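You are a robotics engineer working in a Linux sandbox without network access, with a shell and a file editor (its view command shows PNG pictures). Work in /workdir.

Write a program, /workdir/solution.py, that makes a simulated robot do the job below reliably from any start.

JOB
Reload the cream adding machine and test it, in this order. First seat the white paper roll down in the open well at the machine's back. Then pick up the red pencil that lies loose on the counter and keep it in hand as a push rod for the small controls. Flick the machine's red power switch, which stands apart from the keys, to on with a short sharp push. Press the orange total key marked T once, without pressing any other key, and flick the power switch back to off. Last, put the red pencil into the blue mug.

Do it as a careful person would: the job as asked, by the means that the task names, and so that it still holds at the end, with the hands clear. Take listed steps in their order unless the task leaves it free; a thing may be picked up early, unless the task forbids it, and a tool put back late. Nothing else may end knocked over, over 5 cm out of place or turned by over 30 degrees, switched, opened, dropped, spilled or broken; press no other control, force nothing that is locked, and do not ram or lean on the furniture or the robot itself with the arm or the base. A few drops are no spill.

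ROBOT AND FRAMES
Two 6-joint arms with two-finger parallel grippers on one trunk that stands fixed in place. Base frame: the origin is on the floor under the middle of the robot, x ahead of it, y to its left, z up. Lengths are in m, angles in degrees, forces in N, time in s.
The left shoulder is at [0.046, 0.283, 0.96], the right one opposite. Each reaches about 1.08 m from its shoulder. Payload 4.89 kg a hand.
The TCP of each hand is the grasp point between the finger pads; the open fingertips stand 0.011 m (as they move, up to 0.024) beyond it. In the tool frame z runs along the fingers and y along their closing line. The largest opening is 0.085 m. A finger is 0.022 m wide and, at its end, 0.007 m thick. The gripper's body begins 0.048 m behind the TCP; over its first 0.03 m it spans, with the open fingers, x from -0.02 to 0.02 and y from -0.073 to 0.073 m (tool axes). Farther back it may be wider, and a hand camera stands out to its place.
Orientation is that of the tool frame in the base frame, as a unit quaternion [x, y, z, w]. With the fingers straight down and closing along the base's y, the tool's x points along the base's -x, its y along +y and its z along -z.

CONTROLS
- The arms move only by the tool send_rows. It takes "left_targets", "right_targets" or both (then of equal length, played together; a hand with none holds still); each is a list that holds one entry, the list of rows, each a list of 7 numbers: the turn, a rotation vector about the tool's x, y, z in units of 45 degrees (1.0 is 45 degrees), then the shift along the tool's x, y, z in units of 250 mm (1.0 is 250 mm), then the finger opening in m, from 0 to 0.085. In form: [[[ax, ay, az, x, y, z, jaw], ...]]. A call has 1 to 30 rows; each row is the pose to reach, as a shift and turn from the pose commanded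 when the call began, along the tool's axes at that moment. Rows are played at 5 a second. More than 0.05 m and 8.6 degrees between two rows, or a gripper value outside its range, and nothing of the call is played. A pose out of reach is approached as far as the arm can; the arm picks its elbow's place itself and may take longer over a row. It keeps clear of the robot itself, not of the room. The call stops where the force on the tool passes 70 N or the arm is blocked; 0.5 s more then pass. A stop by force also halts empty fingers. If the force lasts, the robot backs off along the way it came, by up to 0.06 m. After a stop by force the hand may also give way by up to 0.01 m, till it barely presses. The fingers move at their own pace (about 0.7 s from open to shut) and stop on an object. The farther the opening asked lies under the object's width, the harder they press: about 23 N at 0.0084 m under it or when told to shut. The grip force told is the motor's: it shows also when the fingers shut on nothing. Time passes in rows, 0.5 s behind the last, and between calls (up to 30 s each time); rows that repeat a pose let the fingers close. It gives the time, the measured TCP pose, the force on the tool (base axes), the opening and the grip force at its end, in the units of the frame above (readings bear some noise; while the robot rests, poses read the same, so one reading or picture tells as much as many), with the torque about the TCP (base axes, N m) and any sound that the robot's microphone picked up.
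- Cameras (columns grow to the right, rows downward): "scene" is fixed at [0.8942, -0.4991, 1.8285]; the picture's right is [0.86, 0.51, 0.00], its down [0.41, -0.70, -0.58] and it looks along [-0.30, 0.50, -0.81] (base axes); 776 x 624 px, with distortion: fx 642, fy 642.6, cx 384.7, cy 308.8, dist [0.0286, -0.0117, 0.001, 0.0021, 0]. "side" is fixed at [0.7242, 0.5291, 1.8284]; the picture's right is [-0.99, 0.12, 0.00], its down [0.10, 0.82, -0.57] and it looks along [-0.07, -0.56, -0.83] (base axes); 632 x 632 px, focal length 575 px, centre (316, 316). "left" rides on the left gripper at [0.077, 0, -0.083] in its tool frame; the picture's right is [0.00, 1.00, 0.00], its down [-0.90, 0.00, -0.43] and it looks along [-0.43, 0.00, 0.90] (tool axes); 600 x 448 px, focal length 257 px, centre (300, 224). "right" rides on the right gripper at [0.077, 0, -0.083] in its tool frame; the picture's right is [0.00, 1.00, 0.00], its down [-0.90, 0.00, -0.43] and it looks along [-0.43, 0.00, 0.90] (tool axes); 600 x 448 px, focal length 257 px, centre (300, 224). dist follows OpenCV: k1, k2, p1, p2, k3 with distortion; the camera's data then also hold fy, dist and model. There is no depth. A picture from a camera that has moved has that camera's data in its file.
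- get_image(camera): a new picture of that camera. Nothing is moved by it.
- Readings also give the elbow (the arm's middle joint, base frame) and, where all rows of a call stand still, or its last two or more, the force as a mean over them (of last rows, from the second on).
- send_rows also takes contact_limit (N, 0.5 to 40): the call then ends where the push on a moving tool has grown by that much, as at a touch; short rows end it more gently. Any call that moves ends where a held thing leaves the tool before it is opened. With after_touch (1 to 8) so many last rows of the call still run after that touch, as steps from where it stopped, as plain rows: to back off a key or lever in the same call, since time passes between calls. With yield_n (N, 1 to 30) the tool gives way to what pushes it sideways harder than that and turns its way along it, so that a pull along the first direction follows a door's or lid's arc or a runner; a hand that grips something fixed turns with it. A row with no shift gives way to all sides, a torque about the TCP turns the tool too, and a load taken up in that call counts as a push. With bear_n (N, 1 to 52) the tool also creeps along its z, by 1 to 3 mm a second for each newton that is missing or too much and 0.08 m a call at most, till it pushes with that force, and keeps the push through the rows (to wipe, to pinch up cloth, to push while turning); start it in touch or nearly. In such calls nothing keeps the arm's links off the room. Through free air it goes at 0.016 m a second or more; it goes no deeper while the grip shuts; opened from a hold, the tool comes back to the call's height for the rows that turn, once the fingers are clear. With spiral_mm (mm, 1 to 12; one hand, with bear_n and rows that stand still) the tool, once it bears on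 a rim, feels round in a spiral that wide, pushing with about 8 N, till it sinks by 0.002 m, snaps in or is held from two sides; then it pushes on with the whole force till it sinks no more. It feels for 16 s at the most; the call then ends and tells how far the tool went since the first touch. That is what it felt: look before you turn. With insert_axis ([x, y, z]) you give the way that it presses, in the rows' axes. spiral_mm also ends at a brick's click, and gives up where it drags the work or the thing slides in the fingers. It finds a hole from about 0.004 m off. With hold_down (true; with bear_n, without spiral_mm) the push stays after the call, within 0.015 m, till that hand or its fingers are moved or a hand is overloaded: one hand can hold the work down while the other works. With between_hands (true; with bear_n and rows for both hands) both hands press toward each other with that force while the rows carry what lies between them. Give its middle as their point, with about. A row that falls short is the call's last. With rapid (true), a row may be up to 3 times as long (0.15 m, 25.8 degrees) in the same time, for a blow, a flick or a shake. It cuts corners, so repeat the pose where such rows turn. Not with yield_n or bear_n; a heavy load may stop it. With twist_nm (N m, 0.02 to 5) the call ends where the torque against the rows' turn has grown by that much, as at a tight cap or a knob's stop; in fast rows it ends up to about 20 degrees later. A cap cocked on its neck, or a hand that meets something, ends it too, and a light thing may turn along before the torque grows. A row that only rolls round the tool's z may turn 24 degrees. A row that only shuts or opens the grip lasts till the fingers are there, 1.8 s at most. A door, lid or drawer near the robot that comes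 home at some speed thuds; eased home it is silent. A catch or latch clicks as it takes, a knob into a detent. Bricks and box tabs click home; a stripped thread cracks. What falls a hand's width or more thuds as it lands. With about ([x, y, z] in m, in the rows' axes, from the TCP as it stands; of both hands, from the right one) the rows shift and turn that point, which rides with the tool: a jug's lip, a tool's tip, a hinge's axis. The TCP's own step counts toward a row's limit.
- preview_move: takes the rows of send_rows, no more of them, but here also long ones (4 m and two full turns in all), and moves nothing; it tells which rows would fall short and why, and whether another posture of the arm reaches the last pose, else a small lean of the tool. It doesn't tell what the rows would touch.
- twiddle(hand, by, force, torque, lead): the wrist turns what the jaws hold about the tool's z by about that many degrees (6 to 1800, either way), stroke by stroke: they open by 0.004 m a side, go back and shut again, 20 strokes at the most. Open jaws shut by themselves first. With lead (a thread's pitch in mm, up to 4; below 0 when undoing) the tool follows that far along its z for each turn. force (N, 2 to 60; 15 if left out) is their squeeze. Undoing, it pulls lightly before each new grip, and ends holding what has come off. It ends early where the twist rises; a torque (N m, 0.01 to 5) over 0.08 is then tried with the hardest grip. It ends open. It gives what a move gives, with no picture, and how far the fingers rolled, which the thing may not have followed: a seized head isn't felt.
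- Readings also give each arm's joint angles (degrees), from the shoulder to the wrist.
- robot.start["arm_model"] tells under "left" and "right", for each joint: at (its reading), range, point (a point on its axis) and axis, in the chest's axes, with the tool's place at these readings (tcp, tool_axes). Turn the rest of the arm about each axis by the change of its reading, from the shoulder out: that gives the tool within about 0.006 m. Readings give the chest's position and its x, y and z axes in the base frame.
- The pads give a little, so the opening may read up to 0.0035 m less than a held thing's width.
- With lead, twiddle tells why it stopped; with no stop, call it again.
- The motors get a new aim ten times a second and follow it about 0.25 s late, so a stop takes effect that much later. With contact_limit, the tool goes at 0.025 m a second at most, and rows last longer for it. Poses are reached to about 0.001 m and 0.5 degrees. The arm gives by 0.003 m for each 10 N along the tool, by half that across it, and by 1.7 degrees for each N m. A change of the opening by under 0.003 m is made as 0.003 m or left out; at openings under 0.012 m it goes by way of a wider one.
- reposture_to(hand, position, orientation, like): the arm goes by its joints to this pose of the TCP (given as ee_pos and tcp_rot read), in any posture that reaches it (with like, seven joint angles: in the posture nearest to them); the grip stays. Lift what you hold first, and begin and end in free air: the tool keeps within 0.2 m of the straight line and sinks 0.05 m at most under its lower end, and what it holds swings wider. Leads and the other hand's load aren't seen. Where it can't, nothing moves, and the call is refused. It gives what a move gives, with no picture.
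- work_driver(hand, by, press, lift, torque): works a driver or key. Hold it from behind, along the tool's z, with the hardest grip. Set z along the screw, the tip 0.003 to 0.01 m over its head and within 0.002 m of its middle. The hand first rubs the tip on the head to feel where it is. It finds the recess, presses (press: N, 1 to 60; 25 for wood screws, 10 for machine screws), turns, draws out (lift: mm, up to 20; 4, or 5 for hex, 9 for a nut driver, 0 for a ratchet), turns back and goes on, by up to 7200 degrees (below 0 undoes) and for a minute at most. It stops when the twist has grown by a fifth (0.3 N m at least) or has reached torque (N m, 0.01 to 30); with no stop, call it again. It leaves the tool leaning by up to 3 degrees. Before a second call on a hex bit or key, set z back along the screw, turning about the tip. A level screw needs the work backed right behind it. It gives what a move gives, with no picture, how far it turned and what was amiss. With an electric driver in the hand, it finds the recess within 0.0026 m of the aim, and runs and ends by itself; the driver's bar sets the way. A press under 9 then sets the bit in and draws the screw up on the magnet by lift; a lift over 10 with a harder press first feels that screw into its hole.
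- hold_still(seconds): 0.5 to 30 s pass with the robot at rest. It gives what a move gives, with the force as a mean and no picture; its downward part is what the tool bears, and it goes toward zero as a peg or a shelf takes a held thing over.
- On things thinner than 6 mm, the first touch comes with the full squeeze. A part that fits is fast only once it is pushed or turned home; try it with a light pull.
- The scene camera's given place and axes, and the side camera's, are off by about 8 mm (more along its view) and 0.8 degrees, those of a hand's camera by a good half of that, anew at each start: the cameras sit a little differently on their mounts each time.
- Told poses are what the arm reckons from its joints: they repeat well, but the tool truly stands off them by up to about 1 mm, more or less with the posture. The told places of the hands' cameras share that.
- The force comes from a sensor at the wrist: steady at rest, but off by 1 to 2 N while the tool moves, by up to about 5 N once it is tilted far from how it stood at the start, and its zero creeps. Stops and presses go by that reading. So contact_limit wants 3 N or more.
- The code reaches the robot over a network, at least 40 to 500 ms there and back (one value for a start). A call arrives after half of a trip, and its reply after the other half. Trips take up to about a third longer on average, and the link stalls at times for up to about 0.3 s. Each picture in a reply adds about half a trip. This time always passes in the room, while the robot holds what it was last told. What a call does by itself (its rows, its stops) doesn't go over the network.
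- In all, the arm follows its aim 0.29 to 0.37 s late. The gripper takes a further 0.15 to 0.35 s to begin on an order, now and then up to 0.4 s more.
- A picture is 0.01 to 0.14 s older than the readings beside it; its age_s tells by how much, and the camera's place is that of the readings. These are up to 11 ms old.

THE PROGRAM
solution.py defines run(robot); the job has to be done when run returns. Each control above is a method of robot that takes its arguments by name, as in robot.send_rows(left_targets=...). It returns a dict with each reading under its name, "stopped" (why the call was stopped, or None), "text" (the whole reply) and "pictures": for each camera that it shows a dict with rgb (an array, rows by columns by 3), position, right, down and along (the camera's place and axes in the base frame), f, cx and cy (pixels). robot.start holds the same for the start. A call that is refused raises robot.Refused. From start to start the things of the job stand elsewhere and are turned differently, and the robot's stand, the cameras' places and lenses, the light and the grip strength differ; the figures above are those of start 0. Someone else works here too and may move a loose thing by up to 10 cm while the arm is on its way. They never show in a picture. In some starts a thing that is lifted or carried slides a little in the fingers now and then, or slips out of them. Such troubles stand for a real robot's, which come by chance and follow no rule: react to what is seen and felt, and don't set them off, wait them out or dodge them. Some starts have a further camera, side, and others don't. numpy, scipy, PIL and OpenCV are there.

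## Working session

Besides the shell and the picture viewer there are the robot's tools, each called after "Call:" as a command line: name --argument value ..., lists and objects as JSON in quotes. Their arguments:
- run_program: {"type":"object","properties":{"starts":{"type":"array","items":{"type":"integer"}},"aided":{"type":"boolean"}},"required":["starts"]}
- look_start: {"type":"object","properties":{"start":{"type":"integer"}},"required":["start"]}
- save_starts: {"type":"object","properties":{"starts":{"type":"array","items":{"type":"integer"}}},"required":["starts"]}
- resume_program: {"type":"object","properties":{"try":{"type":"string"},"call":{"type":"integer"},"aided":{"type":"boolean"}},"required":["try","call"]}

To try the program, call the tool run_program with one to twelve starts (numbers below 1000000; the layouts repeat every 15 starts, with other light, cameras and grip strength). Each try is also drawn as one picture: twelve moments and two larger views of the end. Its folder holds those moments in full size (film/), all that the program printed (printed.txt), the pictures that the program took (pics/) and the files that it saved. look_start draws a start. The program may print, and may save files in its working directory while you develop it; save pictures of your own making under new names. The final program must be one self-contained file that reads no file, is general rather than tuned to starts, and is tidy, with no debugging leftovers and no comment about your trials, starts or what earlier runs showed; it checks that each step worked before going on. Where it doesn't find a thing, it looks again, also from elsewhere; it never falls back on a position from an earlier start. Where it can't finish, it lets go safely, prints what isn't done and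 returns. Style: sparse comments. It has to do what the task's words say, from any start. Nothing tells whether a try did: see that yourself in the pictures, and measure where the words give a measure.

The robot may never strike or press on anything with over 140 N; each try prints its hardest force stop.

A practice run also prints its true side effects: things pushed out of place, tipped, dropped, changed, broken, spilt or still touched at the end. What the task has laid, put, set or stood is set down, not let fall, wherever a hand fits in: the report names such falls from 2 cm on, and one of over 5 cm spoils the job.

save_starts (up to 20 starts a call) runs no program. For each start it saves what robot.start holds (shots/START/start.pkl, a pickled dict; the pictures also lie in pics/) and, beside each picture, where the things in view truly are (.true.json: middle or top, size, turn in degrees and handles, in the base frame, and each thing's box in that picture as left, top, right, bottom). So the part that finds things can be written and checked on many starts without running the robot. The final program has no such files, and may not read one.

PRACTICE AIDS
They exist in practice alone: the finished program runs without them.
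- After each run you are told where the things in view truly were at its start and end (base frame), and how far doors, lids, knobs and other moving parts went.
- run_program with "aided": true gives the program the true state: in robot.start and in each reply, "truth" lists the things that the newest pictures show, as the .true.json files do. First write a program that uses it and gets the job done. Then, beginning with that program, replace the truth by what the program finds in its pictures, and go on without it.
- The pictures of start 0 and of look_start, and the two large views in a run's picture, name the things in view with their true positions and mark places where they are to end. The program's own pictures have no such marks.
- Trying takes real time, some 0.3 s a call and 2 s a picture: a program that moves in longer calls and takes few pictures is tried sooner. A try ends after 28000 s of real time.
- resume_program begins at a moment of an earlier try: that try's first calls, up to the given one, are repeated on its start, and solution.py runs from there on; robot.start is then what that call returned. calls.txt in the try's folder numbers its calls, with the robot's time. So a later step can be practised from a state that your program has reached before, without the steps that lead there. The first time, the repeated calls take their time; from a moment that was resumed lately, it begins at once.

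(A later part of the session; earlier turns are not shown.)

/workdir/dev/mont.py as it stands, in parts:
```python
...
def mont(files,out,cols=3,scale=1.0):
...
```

Call:
resume_program --try "006_start3" --call 16

```text
start 3: the program ran to its end; ended at 24 s after 1 calls; force stops 0; side effects: adder roll is still touched; picture: runs/007_start3/film.png
truly, at the start (base frame, m): paper roll middle [0.75, 0.35, 0.909], turned 0.0 degrees; adding machine roll well top [1.008, 0.12, 0.896], turned -90.0 degrees; pencil middle [0.78, -0.053, 0.883], turned 3.0 degrees; adding machine switch middle [0.87, 0.064, 0.921], slid to 0.0 (shut 0.0, open 0.012); adding machine total key middle [0.792, 0.096, 0.917], slid to -0.0 (shut 0.0, open 0.003); mug middle [0.7, -0.214, 0.927], turned 84.0 degrees; blank card middle [0.735, 0.32, 0.88], turned -90.0 degrees; adding machine zero key middle [0.792, 0.154, 0.917], slid to -0.0 (shut 0.0, open 0.003); adding machine one key middle [0.818, 0.18, 0.917], slid to -0.0 (shut 0.0, open 0.003); adding machine two key middle [0.818, 0.154, 0.917], slid to -0.0 (shut 0.0, open 0.003); adding machine three key middle [0.818, 0.128, 0.917], slid to -0.0 (shut 0.0, open 0.003); adding machine plus key middle [0.818, 0.096, 0.917], slid to -0.0 (shut 0.0, open 0.003); adding machine four key middle [0.844, 0.18, 0.917], slid to -0.0 (shut 0.0, open 0.003); adding machine five key middle [0.844, 0.154, 0.917], slid to -0.0 (shut 0.0, open 0.003); adding machine six key middle [0.844, 0.128, 0.917], slid to -0.0 (shut 0.0, open 0.003); adding machine minus key middle [0.844, 0.096, 0.917], slid to -0.0 (shut 0.0, open 0.003)
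truly, at the end (base frame, m): paper roll middle [0.944, 0.271, 0.935], turned -17.0 degrees; adding machine roll well top [1.008, 0.12, 0.896], turned -90.0 degrees; pencil middle [0.78, -0.053, 0.883], turned 3.0 degrees; adding machine switch middle [0.87, 0.064, 0.921], slid to 0.0 (shut 0.0, open 0.012); adding machine total key middle [0.792, 0.096, 0.917], slid to -0.0 (shut 0.0, open 0.003); mug middle [0.7, -0.214, 0.927], turned 84.0 degrees; adding machine seven key middle [0.87, 0.18, 0.917], slid to -0.0 (shut 0.0, open 0.003); adding machine four key middle [0.844, 0.18, 0.917], slid to -0.0 (shut 0.0, open 0.003); adding machine eight key middle [0.87, 0.154, 0.917], slid to -0.0 (shut 0.0, open 0.003); blank card middle [0.825, 0.32, 0.88], turned -90.0 degrees; pencil middle [1.074, 0.323, 0.969], turned 61.0 degrees; adding machine five key middle [0.844, 0.154, 0.917], slid to -0.0 (shut 0.0, open 0.003); adding machine one key middle [0.818, 0.18, 0.917], slid to -0.0 (shut 0.0, open 0.003); marker pen middle [1.073, 0.353, 0.951], turned 107.0 degrees; adding machine middle [0.91, 0.12, 0.913], turned -90.0 degrees; adding machine nine key middle [0.87, 0.128, 0.917], slid to -0.0 (shut 0.0, open 0.003)
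truly, parts that move: adding machine switch slides from 0 (shut) to 12 (open) mm: 0 at the start, 0 to 0 on the way, 0 at the end; adding machine total key slides from 0 (shut) to 3 (open) mm: -0 at the start, -0 to -0 on the way, -0 at the end; adding machine zero key slides from 0 (shut) to 3 (open) mm: -0 at the start, -0 to -0 on the way, -0 at the end; adding machine one key slides from 0 (shut) to 3 (open) mm: -0 at the start, -0 to -0 on the way, -0 at the end; adding machine two key slides from 0 (shut) to 3 (open) mm: -0 at the start, -0 to -0 on the way, -0 at the end; adding machine three key slides from 0 (shut) to 3 (open) mm: -0 at the start, -0 to -0 on the way, -0 at the end; adding machine plus key slides from 0 (shut) to 3 (open) mm: -0 at the start, -0 to -0 on the way, -0 at the end; adding machine four key slides from 0 (shut) to 3 (open) mm: -0 at the start, -0 to -0 on the way, -0 at the end
True [1.6, 45.1, 0.0, 73.3, 156.6, 93.2, -175.3] [0.9303, 0.2745, 0.9456]
t: 23.8
left_ee_pos: [0.9386, 0.2712, 0.9525]
left_tcp_rot: [0.944, 0.032, 0.328, -0.003]
left_contact_force: [-1.2, 0.7, -2.3]
left_ft_torque: [-0.04, -0.27, -0.15]
left_gripper_width: 0.0596
left_grasp_force: 33.2
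left_joint angles: [1.6, 45.7, 0.0, 70.9, 154.7, 92.5, -175.3]
left_elbow: [0.3642, 0.404, 1.2572]
left hand out of reach, approached as far as the arm can: row 1 (row 1: joint 6 at its end (1 is at the shoulder); short by 0.02 m and 4.0 degrees)
left joints allow a turn about the tool's z of: [0.0, -350.0] 
STOP None
```

```bash
cd /workdir; ls; ls dev; wc -l dev/*.py; cat dev/kin.py dev/base0.py dev/cam.py dev/keys0.py
```

```text
dev
pics
runs
shots
solution.py
start0
summ.py
base0.py
cal0.pkl
cam.py
e1.py
e2.py
e3.py
e4.py
keys0.py
kin.py
mont.py
t1.py
t2.py
t3.py
t4.py
t5.py
   63 dev/base0.py
   30 dev/cam.py
   24 dev/e1.py
   51 dev/e2.py
   93 dev/e3.py
    7 dev/e4.py
   61 dev/keys0.py
   51 dev/kin.py
   15 dev/mont.py
   25 dev/t1.py
   17 dev/t2.py
   20 dev/t3.py
   38 dev/t4.py
   28 dev/t5.py
  523 total
import numpy as np
from scipy.spatial.transform import Rotation as Rot

def unit(v):
    v = np.asarray(v, float)
    return v / np.linalg.norm(v)

def rot(axis, angle):
    x, y, z = axis
    k = np.array([[0, -z, y], [z, 0, -x], [-y, x, 0]])
    return np.eye(3) + np.sin(angle) * k + (1 - np.cos(angle)) * (k @ k)

def tool(yaw=0.0, tilt=0.0, roll=0.0):
    """Fingers down, leaned by tilt toward the heading yaw, then rolled about the fingers (degrees)."""
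    y, t, r = np.radians([yaw, tilt, roll])
    return rot((0, 0, 1), y) @ rot((0, 1, 0), np.pi - t) @ rot((0, 0, 1), r)

class Chain:
    def __init__(self, model, chest, axes):
        A = np.array(axes, float).T
        self.use = [i for i, (lo, hi) in enumerate(model["range"]) if hi > lo]
        self.q0 = np.radians(model["at"])[self.use]
        self.lim = np.radians(model["range"])[self.use]
        self.pts = np.array(model["point"])[self.use] @ A.T + chest
        self.axs = np.array([unit(A @ model["axis"][i]) for i in self.use])
        self.p0 = A @ model["tcp"] + chest
        self.R0 = Rot.from_matrix(A @ np.array(model["tool_axes"]).T).as_matrix()

    def fk(self, q):
        R, t = np.eye(3), np.zeros(3)
        pts, axs = [], []
        for c, a, d in zip(self.pts, self.axs, q - self.q0):
            pts.append(R @ c + t)
            axs.append(R @ a)
            Q = rot(a, d)
            R, t = R @ Q, t + R @ (c - Q @ c)
        return R @ self.p0 + t, R @ self.R0, np.array(pts), np.array(axs)

    def ik(self, p, R, q):
        q = np.array(q, float)
        for _ in range(60):
            p1, R1, pts, axs = self.fk(q)
            e = np.r_[p - p1, 0.3 * Rot.from_matrix(R @ R1.T).as_rotvec()]
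            if np.linalg.norm(e) < 2e-4:
                q[-1] = (q[-1] + np.pi) % (2 * np.pi) - np.pi
                return q
            J = np.vstack([np.cross(axs, p1 - pts).T, 0.3 * axs.T])
            dq = np.linalg.solve(J.T @ J + 1e-4 * np.eye(len(q)), J.T @ e)
            q += dq * min(1.0, 0.5 / np.abs(dq).max())
            q[2] = np.clip(q[2], *self.lim[2])
        return None
import pickle
class Bot:
    def __init__(self, robot):
        self.robot = robot
        s = robot.start
        self.s = dict(s)
        self.chain = {}
        self.jaw = {h: min(0.085, s[h + "_gripper_width"]) for h in ("left", "right")}
        if 'arm_model' in s:
            for h in ("left", "right"):
                self.chain[h] = Chain(s["arm_model"][h], np.array(s["chest position"]), s["chest axes"])
        self.log = []
    def take(self, r):
        self.s.update({k: v for k, v in r.items() if k != 'pictures'})
        return r
    def pose(self, h):
        return np.array(self.s[h + "_ee_pos"]), Rot.from_quat(self.s[h + "_tcp_rot"]).as_matrix()
    def q(self, h):
        return np.radians(self.s[h + "_joint angles"])[self.chain[h].use]
    def play(self, h, path, **kw):
        r = None
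        while path:
            part, path = path[:30], path[30:]
            p0, R0 = self.pose(h)
            rows = []
            for p, R, j in part:
                rows.append([*(Rot.from_matrix(R0.T @ R).as_rotvec() / (np.pi / 4)), *(R0.T @ (p - p0) / 0.25), j])
            rows = [[float(v) for v in row] for row in rows]
            r = self.take(self.robot.send_rows(**{h + "_targets": [rows]}, **kw))
            self.jaw[h] = part[-1][2]
            if r["stopped"]:
                break
        return r
    def line(self, h, p, R=None, jaw=None, step=0.04, turn=7.5, **kw):
        p0, R0 = self.pose(h)
        R = R0 if R is None else R
        jaw = self.jaw[h] if jaw is None else jaw
        p = np.array(p, float)
        ch = self.chain[h]
        q0 = self.q(h)
        w = Rot.from_matrix(R0.T @ R).as_rotvec()
        if np.linalg.norm(w) > 1.0:
            q1 = ch.ik(p, R, q0)
            print('q1', np.degrees(q1).round(1))
            Ra, Rb = ch.fk(q0)[1], ch.fk(q1)[1]
            f = lambda s: ch.fk(q0 + s * (q1 - q0))[1]
            ang = sum(np.linalg.norm(Rot.from_matrix(f(i / 20).T @ f((i + 1) / 20)).as_rotvec()) for i in range(20)) * 1.15
        else:
            f = lambda s: R0 @ Rot.from_rotvec(w * s).as_matrix()
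            ang = np.linalg.norm(w)
        n = max(1, int(np.ceil(max(np.linalg.norm(p - p0) / step, np.degrees(ang) / turn))))
        path = [(p0 + (p - p0) * i / n, f(i / n) if i < n else R, jaw) for i in range(1, n + 1)]
        return self.play(h, path, **kw)
    def grip(self, h, jaw, n=5):
        p, R = self.pose(h)
        return self.play(h, [(p, R, jaw)] * n)
    def shot(self, cam, tag=''):
        r = self.take(self.robot.get_image(camera=cam))
        pic = r['pictures'][cam]
        self.log.append(dict(cam=cam, tag=tag, pic=pic, s={k: v for k, v in self.s.items() if k not in('pictures','arm_model')}))
        return pic
    def dump(self):
        pickle.dump(self.log, open('log.pkl', 'wb'))
import cv2
import numpy as np
class View:
    def __init__(self, pic):
        self.rgb = np.ascontiguousarray(pic["rgb"])
        self.c = np.array(pic["position"], float)
        self.R = Rot.from_matrix(np.array([pic["right"], pic["down"], pic["along"]], float).T).as_matrix()
        self.K = np.array([[pic["f"], 0, pic["cx"]], [0, pic.get("fy") or pic["f"], pic["cy"]], [0, 0, 1.0]])
        self.dist = np.array(pic["dist"], float) if pic.get("dist") is not None else np.zeros(5)
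    def project(self, P):
        X = (np.asarray(P, float) - self.c) @ self.R
        z = np.maximum(X[..., 2], 1e-3)
        x, y = X[..., 0] / z, X[..., 1] / z
        k1, k2, p1, p2, k3 = self.dist
        r2 = np.minimum(x * x + y * y, 3)
        g = 1 + r2 * (k1 + r2 * (k2 + r2 * k3))
        u = x * g + 2 * p1 * x * y + p2 * (r2 + 2 * x * x)
        v = y * g + p1 * (r2 + 2 * y * y) + 2 * p2 * x * y
        return np.stack([u * self.K[0, 0] + self.K[0, 2], v * self.K[1, 1] + self.K[1, 2]], -1)
    def rays(self, uv):
        uv = np.asarray(uv, float)
        n = cv2.undistortPoints(uv.reshape(-1, 1, 2), self.K, self.dist).reshape(-1, 2)
        return (np.c_[n, np.ones(len(n))] @ self.R.T).reshape(*uv.shape[:-1], 3)
    def hit(self, uv, z):
        d = self.rays(uv)
        return self.c + d * ((z - self.c[2]) / d[..., 2])[..., None]
    def ortho(self, x0, x1, y0, y1, z, res):
        X, Y = np.meshgrid(np.arange(x0, x1, res), np.arange(y0, y1, res), indexing='ij')
        uv = self.project(np.stack([X, Y, np.full_like(X, z)], -1)).astype(np.float32)
        return cv2.remap(self.rgb, uv[..., 0], uv[..., 1], cv2.INTER_CUBIC)
from scipy.optimize import least_squares
# machine frame: origin on the top of the T key, x toward the well
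KEYS = [("T",0,0),("+",.026,0),("-",.052,0),("C",.078,0),("0",0,.058)] + [(str(1+3*i+j), .026*(i+1), .084-.026*j) for i in range(3) for j in range(3)]
KXY = np.array([k[1:] for k in KEYS])
PAINT = {"T":(205,105,45),"+":(60,85,130),"-":(60,85,130),"C":(165,42,42)}
def frame(m):
    return np.array(m[:3]), rot((0,0,1), m[3])
def patch(view, o, A, xr, yr, res):
    X, Y = np.meshgrid(np.arange(xr[0], xr[1]+res/2, res), np.arange(yr[0], yr[1]+res/2, res), indexing='ij')
    uv = view.project(o + X[...,None]*A[:,0] + Y[...,None]*A[:,1]).astype(np.float32)
    return cv2.remap(view.rgb, uv[...,0], uv[...,1], cv2.INTER_LINEAR).astype(np.float32)
def feat(im):
    l = np.log(im + 12)
    return np.dstack([l.mean(2)*0.7, l[...,0]-l[...,1], l[...,1]-l[...,2]])
def pad_template(res, yaw):
    n = int(0.062/res)
    g = np.arange(-n*4, n*4+1)*res/4
    X, Y = np.meshgrid(g, g, indexing='ij')
    c, s = np.cos(yaw), np.sin(yaw)
    x, y = c*X + s*Y + .039, -s*X + c*Y + .034
    im = np.empty(X.shape+(3,), np.float32); im[:] = (185,182,160)
    for name,kx,ky in KEYS:
        d = np.maximum(abs(x-kx), abs(y-ky))
        im[d < .013] = (155,152,135)
        im[d < .010] = PAINT.get(name,(220,220,215))
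        im[(abs(x-kx)<.005)&(abs(y-ky)<.003)] = (190,180,180) if name in PAINT else (120,120,120)
    return feat(cv2.GaussianBlur(im,(0,0),2.5)[::4,::4])
def find_pad(view, xr, yr, z, yaws, res):
    F = feat(patch(view, np.array([0,0,z]), np.eye(3), xr, yr, res))
    best = (-1,)
    for yaw in yaws:
        T = pad_template(res, yaw)
        S = cv2.matchTemplate(F, T, cv2.TM_CCOEFF_NORMED)
        _, sc, _, (j,i) = cv2.minMaxLoc(S)
        if sc > best[0]:
            n = T.shape[0]//2
            c = np.array([xr[0]+(i+n)*res, yr[0]+(j+n)*res, z])
            best = (sc, np.r_[c - rot((0,0,1),yaw) @ (.039,.034,0), yaw])
    return best
GLYPH = np.zeros((14,2))
def glyphs(view, m):
    o, A = frame(m)
    res = .0004; x0, y0 = -.02, -.02
    im = patch(view, o, A, (x0,.1), (y0,.105), res)
    at = KXY.copy()
    for it in range(4):
        got = np.full((14,2), np.nan)
        for k,(name,_,_) in enumerate(KEYS):
            ch = {"T":2,"C":1,"+":0,"-":0}.get(name,1)
            w = cv2.getRectSubPix(np.ascontiguousarray(im[...,ch]), (31,37), (float((at[k,1]-y0)/res), float((at[k,0]-x0)/res)))
            if name not in PAINT: w = -w
            lo, hi = np.percentile(w,[35,98])
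            if hi-lo < 25: continue
            wt = np.clip((w-lo)/(hi-lo)-.3,0,.6)
            got[k] = at[k] + res*np.array([wt.sum(1)@np.arange(-18,19), wt.sum(0)@np.arange(-15,16)])/wt.sum()
        ok = ~np.isnan(got[:,0])
        if ok.sum()<7: return None
        M, inl = cv2.estimateAffine2D((KXY+GLYPH)[ok]*1000, got[ok]*1000, ransacReprojThreshold=1.5 if GLYPH.any() else 4.5)
        at = (KXY*1000 @ M[:,:2].T + M[:,2])/1000
    idx = np.flatnonzero(ok)[inl.ravel()>0]
    return idx, view.project(o + np.c_[got[idx], np.zeros(len(idx))] @ A.T), got-at
```

```bash
cd /workdir; cat dev/e3.py; cat dev/t4.py; cat dev/mont.py; ls runs
```

```text
np.set_printoptions(precision=4,suppress=True,linewidth=200)
def brief(b,h,r,tag=''):
    print(tag, r['t'], (r['stopped'] or '')[:30], r[h+'_ee_pos'], 'F',r[h+'_contact_force'], r[h+'_gripper_width'], r[h+'_grasp_force'], [l[:100] for l in r['text'].split('\n') if not l.startswith(('t:','left','right','chest','stopped'))])
def tr(b,name):
    for t in b.s.get('truth',[]):
        if t['name']==name: return {k:v for k,v in t.items() if k not in('box','name','moves','axis','shut_open','size','handles')}
def rel(b,h,steps,**kw):
    R=b.pose(h)[1]
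    rows=[[0,0,0,*map(float,R.T@np.array(s)/0.25),b.jaw[h]] for s in steps]
    return b.take(b.robot.send_rows(**{h+'_targets':[rows]},**kw))
def run(robot):
    b = Bot(robot)
    T = {t['name']: t for t in robot.start['truth']}
    k = np.array(T['adding machine total key']['handles'][0])
    w = k+(0.216,0.024,-0.024)
    c = np.array(T['paper roll']['centre'])
    H='left'
    b.line(H,k+(0.07,0.02,0.10),tool(0,5,0)); b.shot(H,'mach')
    b.line(H,k+(0.03,0.03,0.10),tool(-80,10,0)); b.shot(H,'mach')
    b.line(H,k+(-0.02,0.03,0.12),tool(0,35,180)); b.shot(H,'mach')
    R=tool(20,38,180)
    g=np.array([c[0],c[1],0.920])
    b.line(H,g+(-0.04,0,0.12),R); b.shot(H,'roll'); print(tr(b,'paper roll'))
    c=np.array(tr(b,'paper roll')['centre']); g=np.array([c[0],c[1],0.920])
    b.line(H,g-R[:,2]*0.06,R); b.shot(H,'roll'); print(tr(b,'paper roll'))
    c=np.array(tr(b,'paper roll')['centre']); g=np.array([c[0],c[1],0.920])
    r=b.line(H,g-R[:,2]*0.008,R,step=0.015); brief(b,H,r,'at roll')
    r=b.grip(H,0.05); brief(b,H,r,'grip'); b.shot(H,'rollheld'); print(tr(b,'paper roll'))
    off=R.T@(np.array([c[0],c[1],0.881])-b.pose(H)[0])
    R=tool(0,38,180)
    r=b.line(H,b.pose(H)[0]+(0,0,0.02))
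    r=b.line(H,k+(0.17,0.17,-0.02)-R@off,R); brief(b,H,r,'side'); print(r['stopped']); b.shot(H,'rollheld'); print(tr(b,'paper roll'))
    r=b.line(H,k+(0.216,0.17,0.035)-R@off,R)
    r=b.line(H,w+(0,0,0.058)-R@off,R); brief(b,H,r,'over'); b.shot(H,'rollheld'); print(tr(b,'paper roll'))
    r=b.line(H,w+(0,0,-0.006)-R@off,R,step=0.003,contact_limit=5); brief(b,H,r,'down'); b.shot(H,'rollheld'); print(tr(b,'paper roll'))
    r=b.grip(H,0.085)
    r=b.line(H,b.pose(H)[0]-R[:,2]*0.05+(0,0,0.04)); b.shot(H,'rollwell'); print(tr(b,'paper roll'))
    b.line(H,k+(-0.1,0.3,0.2))
    H='right'
    b.line(H,k+(0.0,0.0,0.10),tool(20,15,0)); b.shot(H,'mach')
    b.shot('scene')
    t=tr(b,'pencil') or T['pencil']
    p = np.array(t['centre']); yaw = t['yaw']
    if abs(yaw)>120: yaw=(yaw+360)%360-180
    d = np.array([np.cos(np.radians(yaw)), np.sin(np.radians(yaw)), 0])
    L = 0.047
    g = p - d*(0.0875-L)
    R = tool(yaw,0,0)
    b.line(H, g+(0,0,0.13), R, jaw=0.02)
    b.shot(H,'pencil'); print(tr(b,'pencil'))
    g = np.array(tr(b,'pencil')['centre']) - d*(0.0875-L)
    r=b.line(H, [g[0],g[1],0.88+0.040]); b.shot(H,'pencil'); print(tr(b,'pencil'))
    r=b.line(H, [g[0],g[1],0.88+0.018], step=0.0015, contact_limit=3); brief(b,H,r,'touch')
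    b.jaw[H]=0
    r=rel(b,H,[(0,0,0.0003)]*5); brief(b,H,r,'grip')
    r=b.line(H, g+(0,0,0.15)); brief(b,H,r,'lift')
    b.shot(H,'held'); print(tr(b,'pencil'))
    R = tool(0,52,0)
    tip = np.array([L,0,0.0205])
    def go(q,**kw):
        return b.line(H, np.array(q)-R@tip, R, **kw)
    s = k+(0.074,-0.032,0.002)
    r=go(s+(0,0.03,0.08))
    end=s+(0,0.00975-0.012,-0.0035); v=np.array([0,-0.045,-0.0135])
    r=go(end-v); brief(b,H,r,'ready'); b.shot(H,'held'); print(tr(b,'pencil'))
    r=rel(b,H,[v,v,v+(0,0.007,0.002),v+(0,0.008,0.025)],rapid=True); brief(b,H,r,'flick'); b.shot(H,'held'); print(tr(b,'adding machine switch'),tr(b,'pencil'))
    r=go(s+(0,0,0.04))
    R = tool(0,68,0)
    r=go(k+(0,0,0.04))
    r=go(k+(0,0,0.006));  r=b.take(robot.hold_still(seconds=0.5)); brief(b,H,r,'over key'); b.shot(H,'held')
    for i in range(10):
        r=rel(b,H,[(0,0,-0.001)]*3); brief(b,H,r,'key %d'%i); pass
        if r[H+'_contact_force'][2]>5: break
    r=rel(b,H,[(0,0,0.02),(0,0,0.04)])
    R = tool(0,52,0)
    r=go(s+(0,-0.03,0.05))
    end=s+(0,-0.00975,-0.0035); v=np.array([0,0.045,-0.0135])
    r=go(end-v); brief(b,H,r,'ready'); b.shot(H,'held'); print(tr(b,'pencil'))
    r=rel(b,H,[v,v,v+(0,-0.007,0.002),v+(0,-0.008,0.025)],rapid=True); brief(b,H,r,'flick'); b.shot(H,'held'); print(tr(b,'adding machine switch'),tr(b,'pencil'))
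    r=go(s+(0,0,0.12))
    m=np.array(T['mug']['centre']); hd=np.array(T['mug']['handles'][0]); m[:2]-=0.019*unit((hd-m)[:2]); m[2]=0.89
    b.line(H,m+(0.05,0,0.2),tool(0,0,0)); b.shot(H,'mug'); print(tr(b,'mug'))
    b.line('left',[m[0],m[1]+0.30,1.15],tool(-90,10,0)); b.shot('left','mug')
    tip=np.array([L-0.175,0,0.0205])
    R=tool(35,63,180)
    b.line(H,m+(0,0,0.30),R)
    r=go(m+(0,0,0.11)); brief(b,H,r,'over mug'); b.shot('left','mug'); b.shot(H,'held'); print(tr(b,'pencil'))
    u=np.array([np.cos(np.radians(35)),np.sin(np.radians(35)),0])
    r=go(m-0.019*u+(0,0,0.02),step=0.015)
    r=go(m-0.019*u+(0,0,-0.01),step=0.002,contact_limit=3); brief(b,H,r,'in mug'); b.shot('left','mug'); print(tr(b,'pencil'))
    b.grip(H,0.03)
    b.line(H,b.pose(H)[0]-R[:,2]*0.08); b.shot('left','mugend'); b.shot(H,'mugend'); print(tr(b,'pencil'))
    b.dump()
exec(open('kin.py').read()); exec(open('cam.py').read()); exec(open('keys0.py').read())
import pickle,json,time
from mont import mont
np.set_printoptions(precision=4,suppress=True,linewidth=200)
L=pickle.load(open('../runs/002_start0/log.pkl','rb'))
obs=[]
for l in L:
    if l['tag']=='mach':
        v=View(l['pic'])
        sc,m=find_pad(v,(0.68,0.88),(0.03,0.23),0.92,np.radians([-2,0,2]),0.001)
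        idx,uv,r=glyphs(v,m)
        obs.append((l['pic'],idx,uv))
del obs[4]
def corr(pic,x):
    v=View(pic); v.c=v.c+v.R@x[:3]; v.R=v.R@Rot.from_rotvec(x[3:6]).as_matrix(); return v
def res(x):
    P=np.c_[x[7:35].reshape(14,2),np.full(14,x[6])]
    out=[]
    for i,(pic,idx,uv) in enumerate(obs):
        v=corr(pic,x[:6]+x[35+6*i:41+6*i])
        out.append((v.project(P[idx])-uv).ravel()/0.2)
    out.append((x[35:].reshape(-1,6)/[.0004,.0004,.0004,.001,.001,.001]).ravel())
    return np.concatenate(out)
x0=np.r_[np.zeros(6),0.92,(KXY+(0.742,0.096)).ravel(),np.zeros(6*len(obs))]
r=least_squares(res,x0,x_scale=1e-3)
x=r.x
print(x[:3]*1000,np.degrees(x[3:6]),x[6],np.sqrt(np.mean(r.fun**2)))
print(((x[7:35].reshape(14,2)-KXY-(0.742,0.096))*1000).round(2).T)
print(x[35:].reshape(-1,6)*1000)
pickle.dump([x,obs],open('cal0.pkl','wb'))
ims=[]
for i,(pic,_,_) in enumerate(obs):
    v=corr(pic,x[:6]+x[35+6*i:41+6*i])
    im=v.ortho(0.72,0.84,0.04,0.2,x[6],0.00025)[::-1,::-1,::-1].copy()
    for kx,ky in KXY+(0.742,0.096):
        cv2.rectangle(im,(int((0.2-ky-.01)/0.00025),int((0.84-kx-.01)/0.00025)),(int((0.2-ky+.01)/0.00025),int((0.84-kx+.01)/0.00025)),(0,255,0),1)
    ims.append(im)
mont(ims,'../pics/m.png',3,1)
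import cv2,numpy as np,sys
def mont(files,out,cols=3,scale=1.0):
    ims=[cv2.imread(f) if isinstance(f,str) else f for f in files]
    H=max(i.shape[0] for i in ims);W=max(i.shape[1] for i in ims)
    o=[]
    for f,i in zip(files,ims):
        c=np.zeros((H,W,3),np.uint8);c[:i.shape[0],:i.shape[1]]=i
        if isinstance(f,str): cv2.putText(c,f.split('/')[-1],(5,20),0,0.6,(0,255,0),2)
        o.append(c)
    while len(o)%cols:o.append(np.zeros((H,W,3),np.uint8))
    m=np.vstack([np.hstack(o[i:i+cols]) for i in range(0,len(o),cols)])
    if scale!=1:m=cv2.resize(m,None,fx=scale,fy=scale,interpolation=cv2.INTER_AREA if scale<1 else cv2.INTER_CUBIC)
    cv2.imwrite(out,m)
if __name__=='__main__':
    mont(sys.argv[3:],'/workdir/pics/m.png',int(sys.argv[1]),float(sys.argv[2]))
002_start0
003_start0
004_start0
005_start2
005_start3
005_start5
005_start7
006_start2
006_start3
006_start5
007_start3
```

View /workdir/start0/pics/000_scene.png

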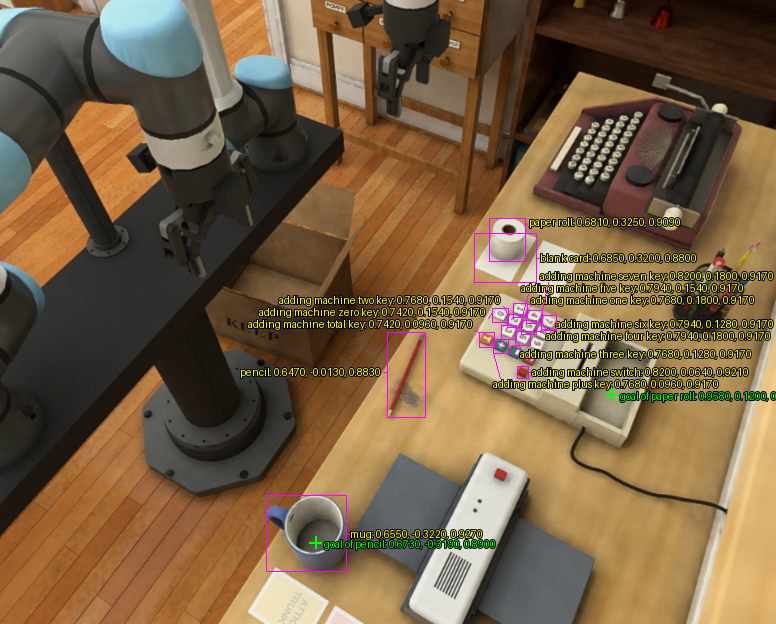

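```bash
cd /workdir; python3 - <<'E'
import json,pickle,numpy as np
for s in range(15):
    T={}
    for c in ('scene','side','left','right'):
        try: d=json.load(open(f'shots/{s}/pics/000_{c}.true.json'))
        except Exception as e: continue
        if isinstance(d,dict): d=d.get('things',d)
        for t in d: T[t['name']]=t
    if s==0:
        for k,t in T.items(): print(k,{a:b for a,b in t.items() if a not in('name','box')})
    f=lambda n:np.round(T[n]['centre'][:2],3).tolist()
    print(s,'T',np.round(T['adding machine total key']['handles'][0],3),'roll',f('paper roll'),'pencil',f('pencil'),round(T['pencil']['yaw']),'mug',f('mug'),round(T['mug']['yaw']))
E
```

```text
paper roll {'centre': [0.681, 0.325, 0.909], 'size': [0.06, 0.058, 0.057], 'yaw': -154.0, 'tilt': 0, 'foot_top_z': [0.881, 0.938]}
adding machine roll well {'top': [0.958, 0.12, 0.896], 'size': [0.15, 0.068], 'yaw': -90.0}
pencil {'centre': [0.647, -0.013, 0.883], 'size': [0.175, 0.008, 0.007], 'yaw': -81.0, 'tilt': 0, 'foot_top_z': [0.88, 0.887]}
adding machine switch {'centre': [0.82, 0.064, 0.921], 'handles': [[0.82, 0.064, 0.922]], 'moves': 'slides', 'axis': [0.0, -1.0, 0.0], 'now': 0.0, 'shut_open': [0.0, 0.012]}
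adding machine total key {'centre': [0.742, 0.096, 0.917], 'handles': [[0.742, 0.096, 0.92]], 'moves': 'slides', 'axis': [0.0, 0.0, -1.0], 'now': -0.0, 'shut_open': [0.0, 0.003]}
mug {'centre': [0.655, -0.322, 0.927], 'size': [0.116, 0.078, 0.095], 'yaw': -172.0, 'tilt': 0, 'foot_top_z': [0.88, 0.975], 'handles': [[0.602, -0.329, 0.935]]}
adding machine zero key {'centre': [0.742, 0.154, 0.917], 'handles': [[0.742, 0.154, 0.92]], 'moves': 'slides', 'axis': [0.0, 0.0, -1.0], 'now': -0.0, 'shut_open': [0.0, 0.003]}
blank card {'centre': [0.685, 0.32, 0.88], 'size': [0.127, 0.076, 0.001], 'yaw': -90.0, 'tilt': 0, 'foot_top_z': [0.88, 0.881]}
adding machine one key {'centre': [0.768, 0.18, 0.917], 'handles': [[0.768, 0.18, 0.92]], 'moves': 'slides', 'axis': [0.0, 0.0, -1.0], 'now': -0.0, 'shut_open': [0.0, 0.003]}
adding machine two key {'centre': [0.768, 0.154, 0.917], 'handles': [[0.768, 0.154, 0.92]], 'moves': 'slides', 'axis': [0.0, 0.0, -1.0], 'now': -0.0, 'shut_open': [0.0, 0.003]}
adding machine three key {'centre': [0.768, 0.128, 0.917], 'handles': [[0.768, 0.128, 0.92]], 'moves': 'slides', 'axis': [0.0, 0.0, -1.0], 'now': -0.0, 'shut_open': [0.0, 0.003]}
adding machine four key {'centre': [0.794, 0.18, 0.917], 'handles': [[0.794, 0.18, 0.92]], 'moves': 'slides', 'axis': [0.0, 0.0, -1.0], 'now': -0.0, 'shut_open': [0.0, 0.003]}
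adding machine plus key {'centre': [0.768, 0.096, 0.917], 'handles': [[0.768, 0.096, 0.92]], 'moves': 'slides', 'axis': [0.0, 0.0, -1.0], 'now': -0.0, 'shut_open': [0.0, 0.003]}
adding machine five key {'centre': [0.794, 0.154, 0.917], 'handles': [[0.794, 0.154, 0.92]], 'moves': 'slides', 'axis': [0.0, 0.0, -1.0], 'now': -0.0, 'shut_open': [0.0, 0.003]}
adding machine six key {'centre': [0.794, 0.128, 0.917], 'handles': [[0.794, 0.128, 0.92]], 'moves': 'slides', 'axis': [0.0, 0.0, -1.0], 'now': -0.0, 'shut_open': [0.0, 0.003]}
adding machine seven key {'centre': [0.82, 0.18, 0.917], 'handles': [[0.82, 0.18, 0.92]], 'moves': 'slides', 'axis': [0.0, 0.0, -1.0], 'now': -0.0, 'shut_open': [0.0, 0.003]}
0 T [0.742 0.096 0.92 ] roll [0.681, 0.325] pencil [0.647, -0.013] -81 mug [0.655, -0.322] -172
1 T [0.792 0.146 0.92 ] roll [0.727, 0.39] pencil [0.803, -0.014] -13 mug [0.697, -0.144] 118
2 T [0.792 0.096 0.92 ] roll [0.736, 0.337] pencil [0.689, -0.005] 79 mug [0.693, -0.222] -85
3 T [0.792 0.096 0.92 ] roll [0.75, 0.35] pencil [0.78, -0.053] 3 mug [0.7, -0.214] 84
4 T [0.792 0.096 0.92 ] roll [0.75, 0.35] pencil [0.801, -0.007] -14 mug [0.695, -0.126] -96
5 T [0.742 0.096 0.92 ] roll [0.693, 0.323] pencil [0.625, 0.039] -98 mug [0.648, -0.162] 0
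6 T [0.742 0.096 0.92 ] roll [0.7, 0.35] pencil [0.689, -0.036] -19 mug [0.642, -0.299] 87
7 T [0.742 0.096 0.92 ] roll [0.7, 0.35] pencil [0.637, -0.013] -114 mug [0.646, -0.248] -84
8 T [0.792 0.096 0.92 ] roll [0.75, 0.35] pencil [0.764, -0.051] -20 mug [0.696, -0.263] -81
9 T [0.792 0.096 0.92 ] roll [0.743, 0.408] pencil [0.736, 0.022] -83 mug [0.7, -0.291] -132
10 T [0.792 0.146 0.92 ] roll [0.75, 0.4] pencil [0.74, 0.127] 94 mug [0.696, -0.136] -83
11 T [0.792 0.096 0.92 ] roll [0.75, 0.35] pencil [0.826, -0.014] -7 mug [0.698, -0.291] 91
12 T [0.792 0.096 0.92 ] roll [0.747, 0.335] pencil [0.842, -0.067] 6 mug [0.698, -0.162] 0
13 T [0.742 0.096 0.92 ] roll [0.7, 0.35] pencil [0.67, 0.131] -105 mug [0.636, -0.179] 89
14 T [0.792 0.096 0.92 ] roll [0.738, 0.359] pencil [0.877, -0.052] -174 mug [0.705, -0.26] 133
```

```bash
cd /workdir/dev; python3 - <<'E'
import pickle,numpy as np,cv2
from mont import mont
s=pickle.load(open('../shots/0/start.pkl','rb'))
for h in('left','right'): print(h,s['arm_model'][h]['range'])
ims=[]
for run in ('002_start0','003_start0','004_start0','006_start2','006_start3','006_start5'):
    L=pickle.load(open(f'../runs/{run}/log.pkl','rb'))
    print(run,[(l['cam'][0],l['tag']) for l in L])
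L=pickle.load(open('../runs/006_start2/log.pkl','rb'))
for i,l in enumerate(L):
    if l['cam'] in('left','right'):
        im=l['pic']['rgb'][...,::-1].copy(); cv2.putText(im,f"{i} {l['tag']}",(5,25),0,0.9,(0,255,0),2); ims.append(im)
mont(ims[:24],'../pics/m.png',6,0.5)
E
```

```text
left [[-170.0, 170.0], [-95.0, 112.0], [0.0, 0.0], [2.0, 164.0], [-66.0, 273.0], [-170.0, 170.0], [-175.0, 175.0]]
right [[-170.0, 170.0], [-95.0, 112.0], [0.0, 0.0], [2.0, 164.0], [-66.0, 273.0], [-170.0, 170.0], [-175.0, 175.0]]
002_start0 [('l', 'wall'), ('l', 'wall'), ('l', 'mach'), ('l', 'mach'), ('l', 'mach'), ('l', 'mach'), ('l', 'mach'), ('l', 'mach'), ('l', 'mach'), ('l', 'well'), ('s', 'well'), ('s', 'well')]
003_start0 [('r', ''), ('r', ''), ('r', ''), ('r', ''), ('r', ''), ('l', ''), ('r', ''), ('l', ''), ('r', ''), ('l', ''), ('s', ''), ('s', ''), ('r', ''), ('r', ''), ('r', ''), ('r', ''), ('r', ''), ('r', ''), ('r', ''), ('r', ''), ('r', ''), ('r', ''), ('r', ''), ('r', ''), ('r', ''), ('r', ''), ('r', ''), ('r', ''), ('r', ''), ('r', ''), ('r', ''), ('l', '')]
004_start0 [('l', 'mach'), ('l', 'mach'), ('l', 'mach'), ('l', 'roll'), ('l', 'roll'), ('l', 'rollheld'), ('l', 'rollheld'), ('l', 'rollheld'), ('l', 'rollheld'), ('l', 'rollwell'), ('r', 'mach'), ('s', ''), ('r', 'pencil'), ('r', 'pencil'), ('r', 'held'), ('r', 'held'), ('r', 'held'), ('r', 'held'), ('r', 'key'), ('r', 'key'), ('r', 'key'), ('r', 'key'), ('r', 'key'), ('r', 'key'), ('r', 'key'), ('r', 'key'), ('r', 'held'), ('r', 'held'), ('r', 'mug'), ('l', 'mug'), ('l', 'mug'), ('r', 'held'), ('l', 'mug'), ('l', 'mugend'), ('r', 'mugend')]
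006_start2 [('l', 'mach'), ('l', 'mach'), ('l', 'mach'), ('l', 'roll'), ('l', 'roll'), ('l', 'rollheld'), ('l', 'rollheld'), ('l', 'rollheld'), ('l', 'rollheld'), ('l', 'rollwell'), ('r', 'mach'), ('s', ''), ('r', 'pencil'), ('r', 'pencil'), ('r', 'held'), ('r', 'held'), ('r', 'held'), ('r', 'held'), ('r', 'held'), ('r', 'held'), ('r', 'mug'), ('l', 'mug'), ('l', 'mug'), ('r', 'held'), ('l', 'mug'), ('l', 'mugend'), ('r', 'mugend')]
006_start3 [('l', 'mach'), ('l', 'mach'), ('l', 'mach'), ('l', 'roll'), ('l', 'roll'), ('l', 'rollheld'), ('l', 'rollheld'), ('l', 'rollheld'), ('l', 'rollheld'), ('l', 'rollwell'), ('r', 'mach'), ('s', ''), ('r', 'pencil'), ('r', 'pencil'), ('r', 'held'), ('r', 'held'), ('r', 'held'), ('r', 'held'), ('r', 'held'), ('r', 'held'), ('r', 'mug'), ('l', 'mug'), ('l', 'mug'), ('r', 'held'), ('l', 'mug'), ('l', 'mugend'), ('r', 'mugend')]
006_start5 [('l', 'mach'), ('l', 'mach'), ('l', 'mach'), ('l', 'roll'), ('l', 'roll'), ('l', 'rollheld'), ('l', 'rollheld'), ('l', 'rollheld'), ('l', 'rollheld'), ('l', 'rollwell'), ('r', 'mach'), ('s', ''), ('r', 'pencil'), ('r', 'pencil'), ('r', 'held'), ('r', 'held'), ('r', 'held'), ('r', 'held'), ('r', 'held'), ('r', 'held'), ('r', 'mug'), ('l', 'mug'), ('l', 'mug'), ('r', 'held'), ('l', 'mug'), ('l', 'mugend'), ('r', 'mugend')]
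```

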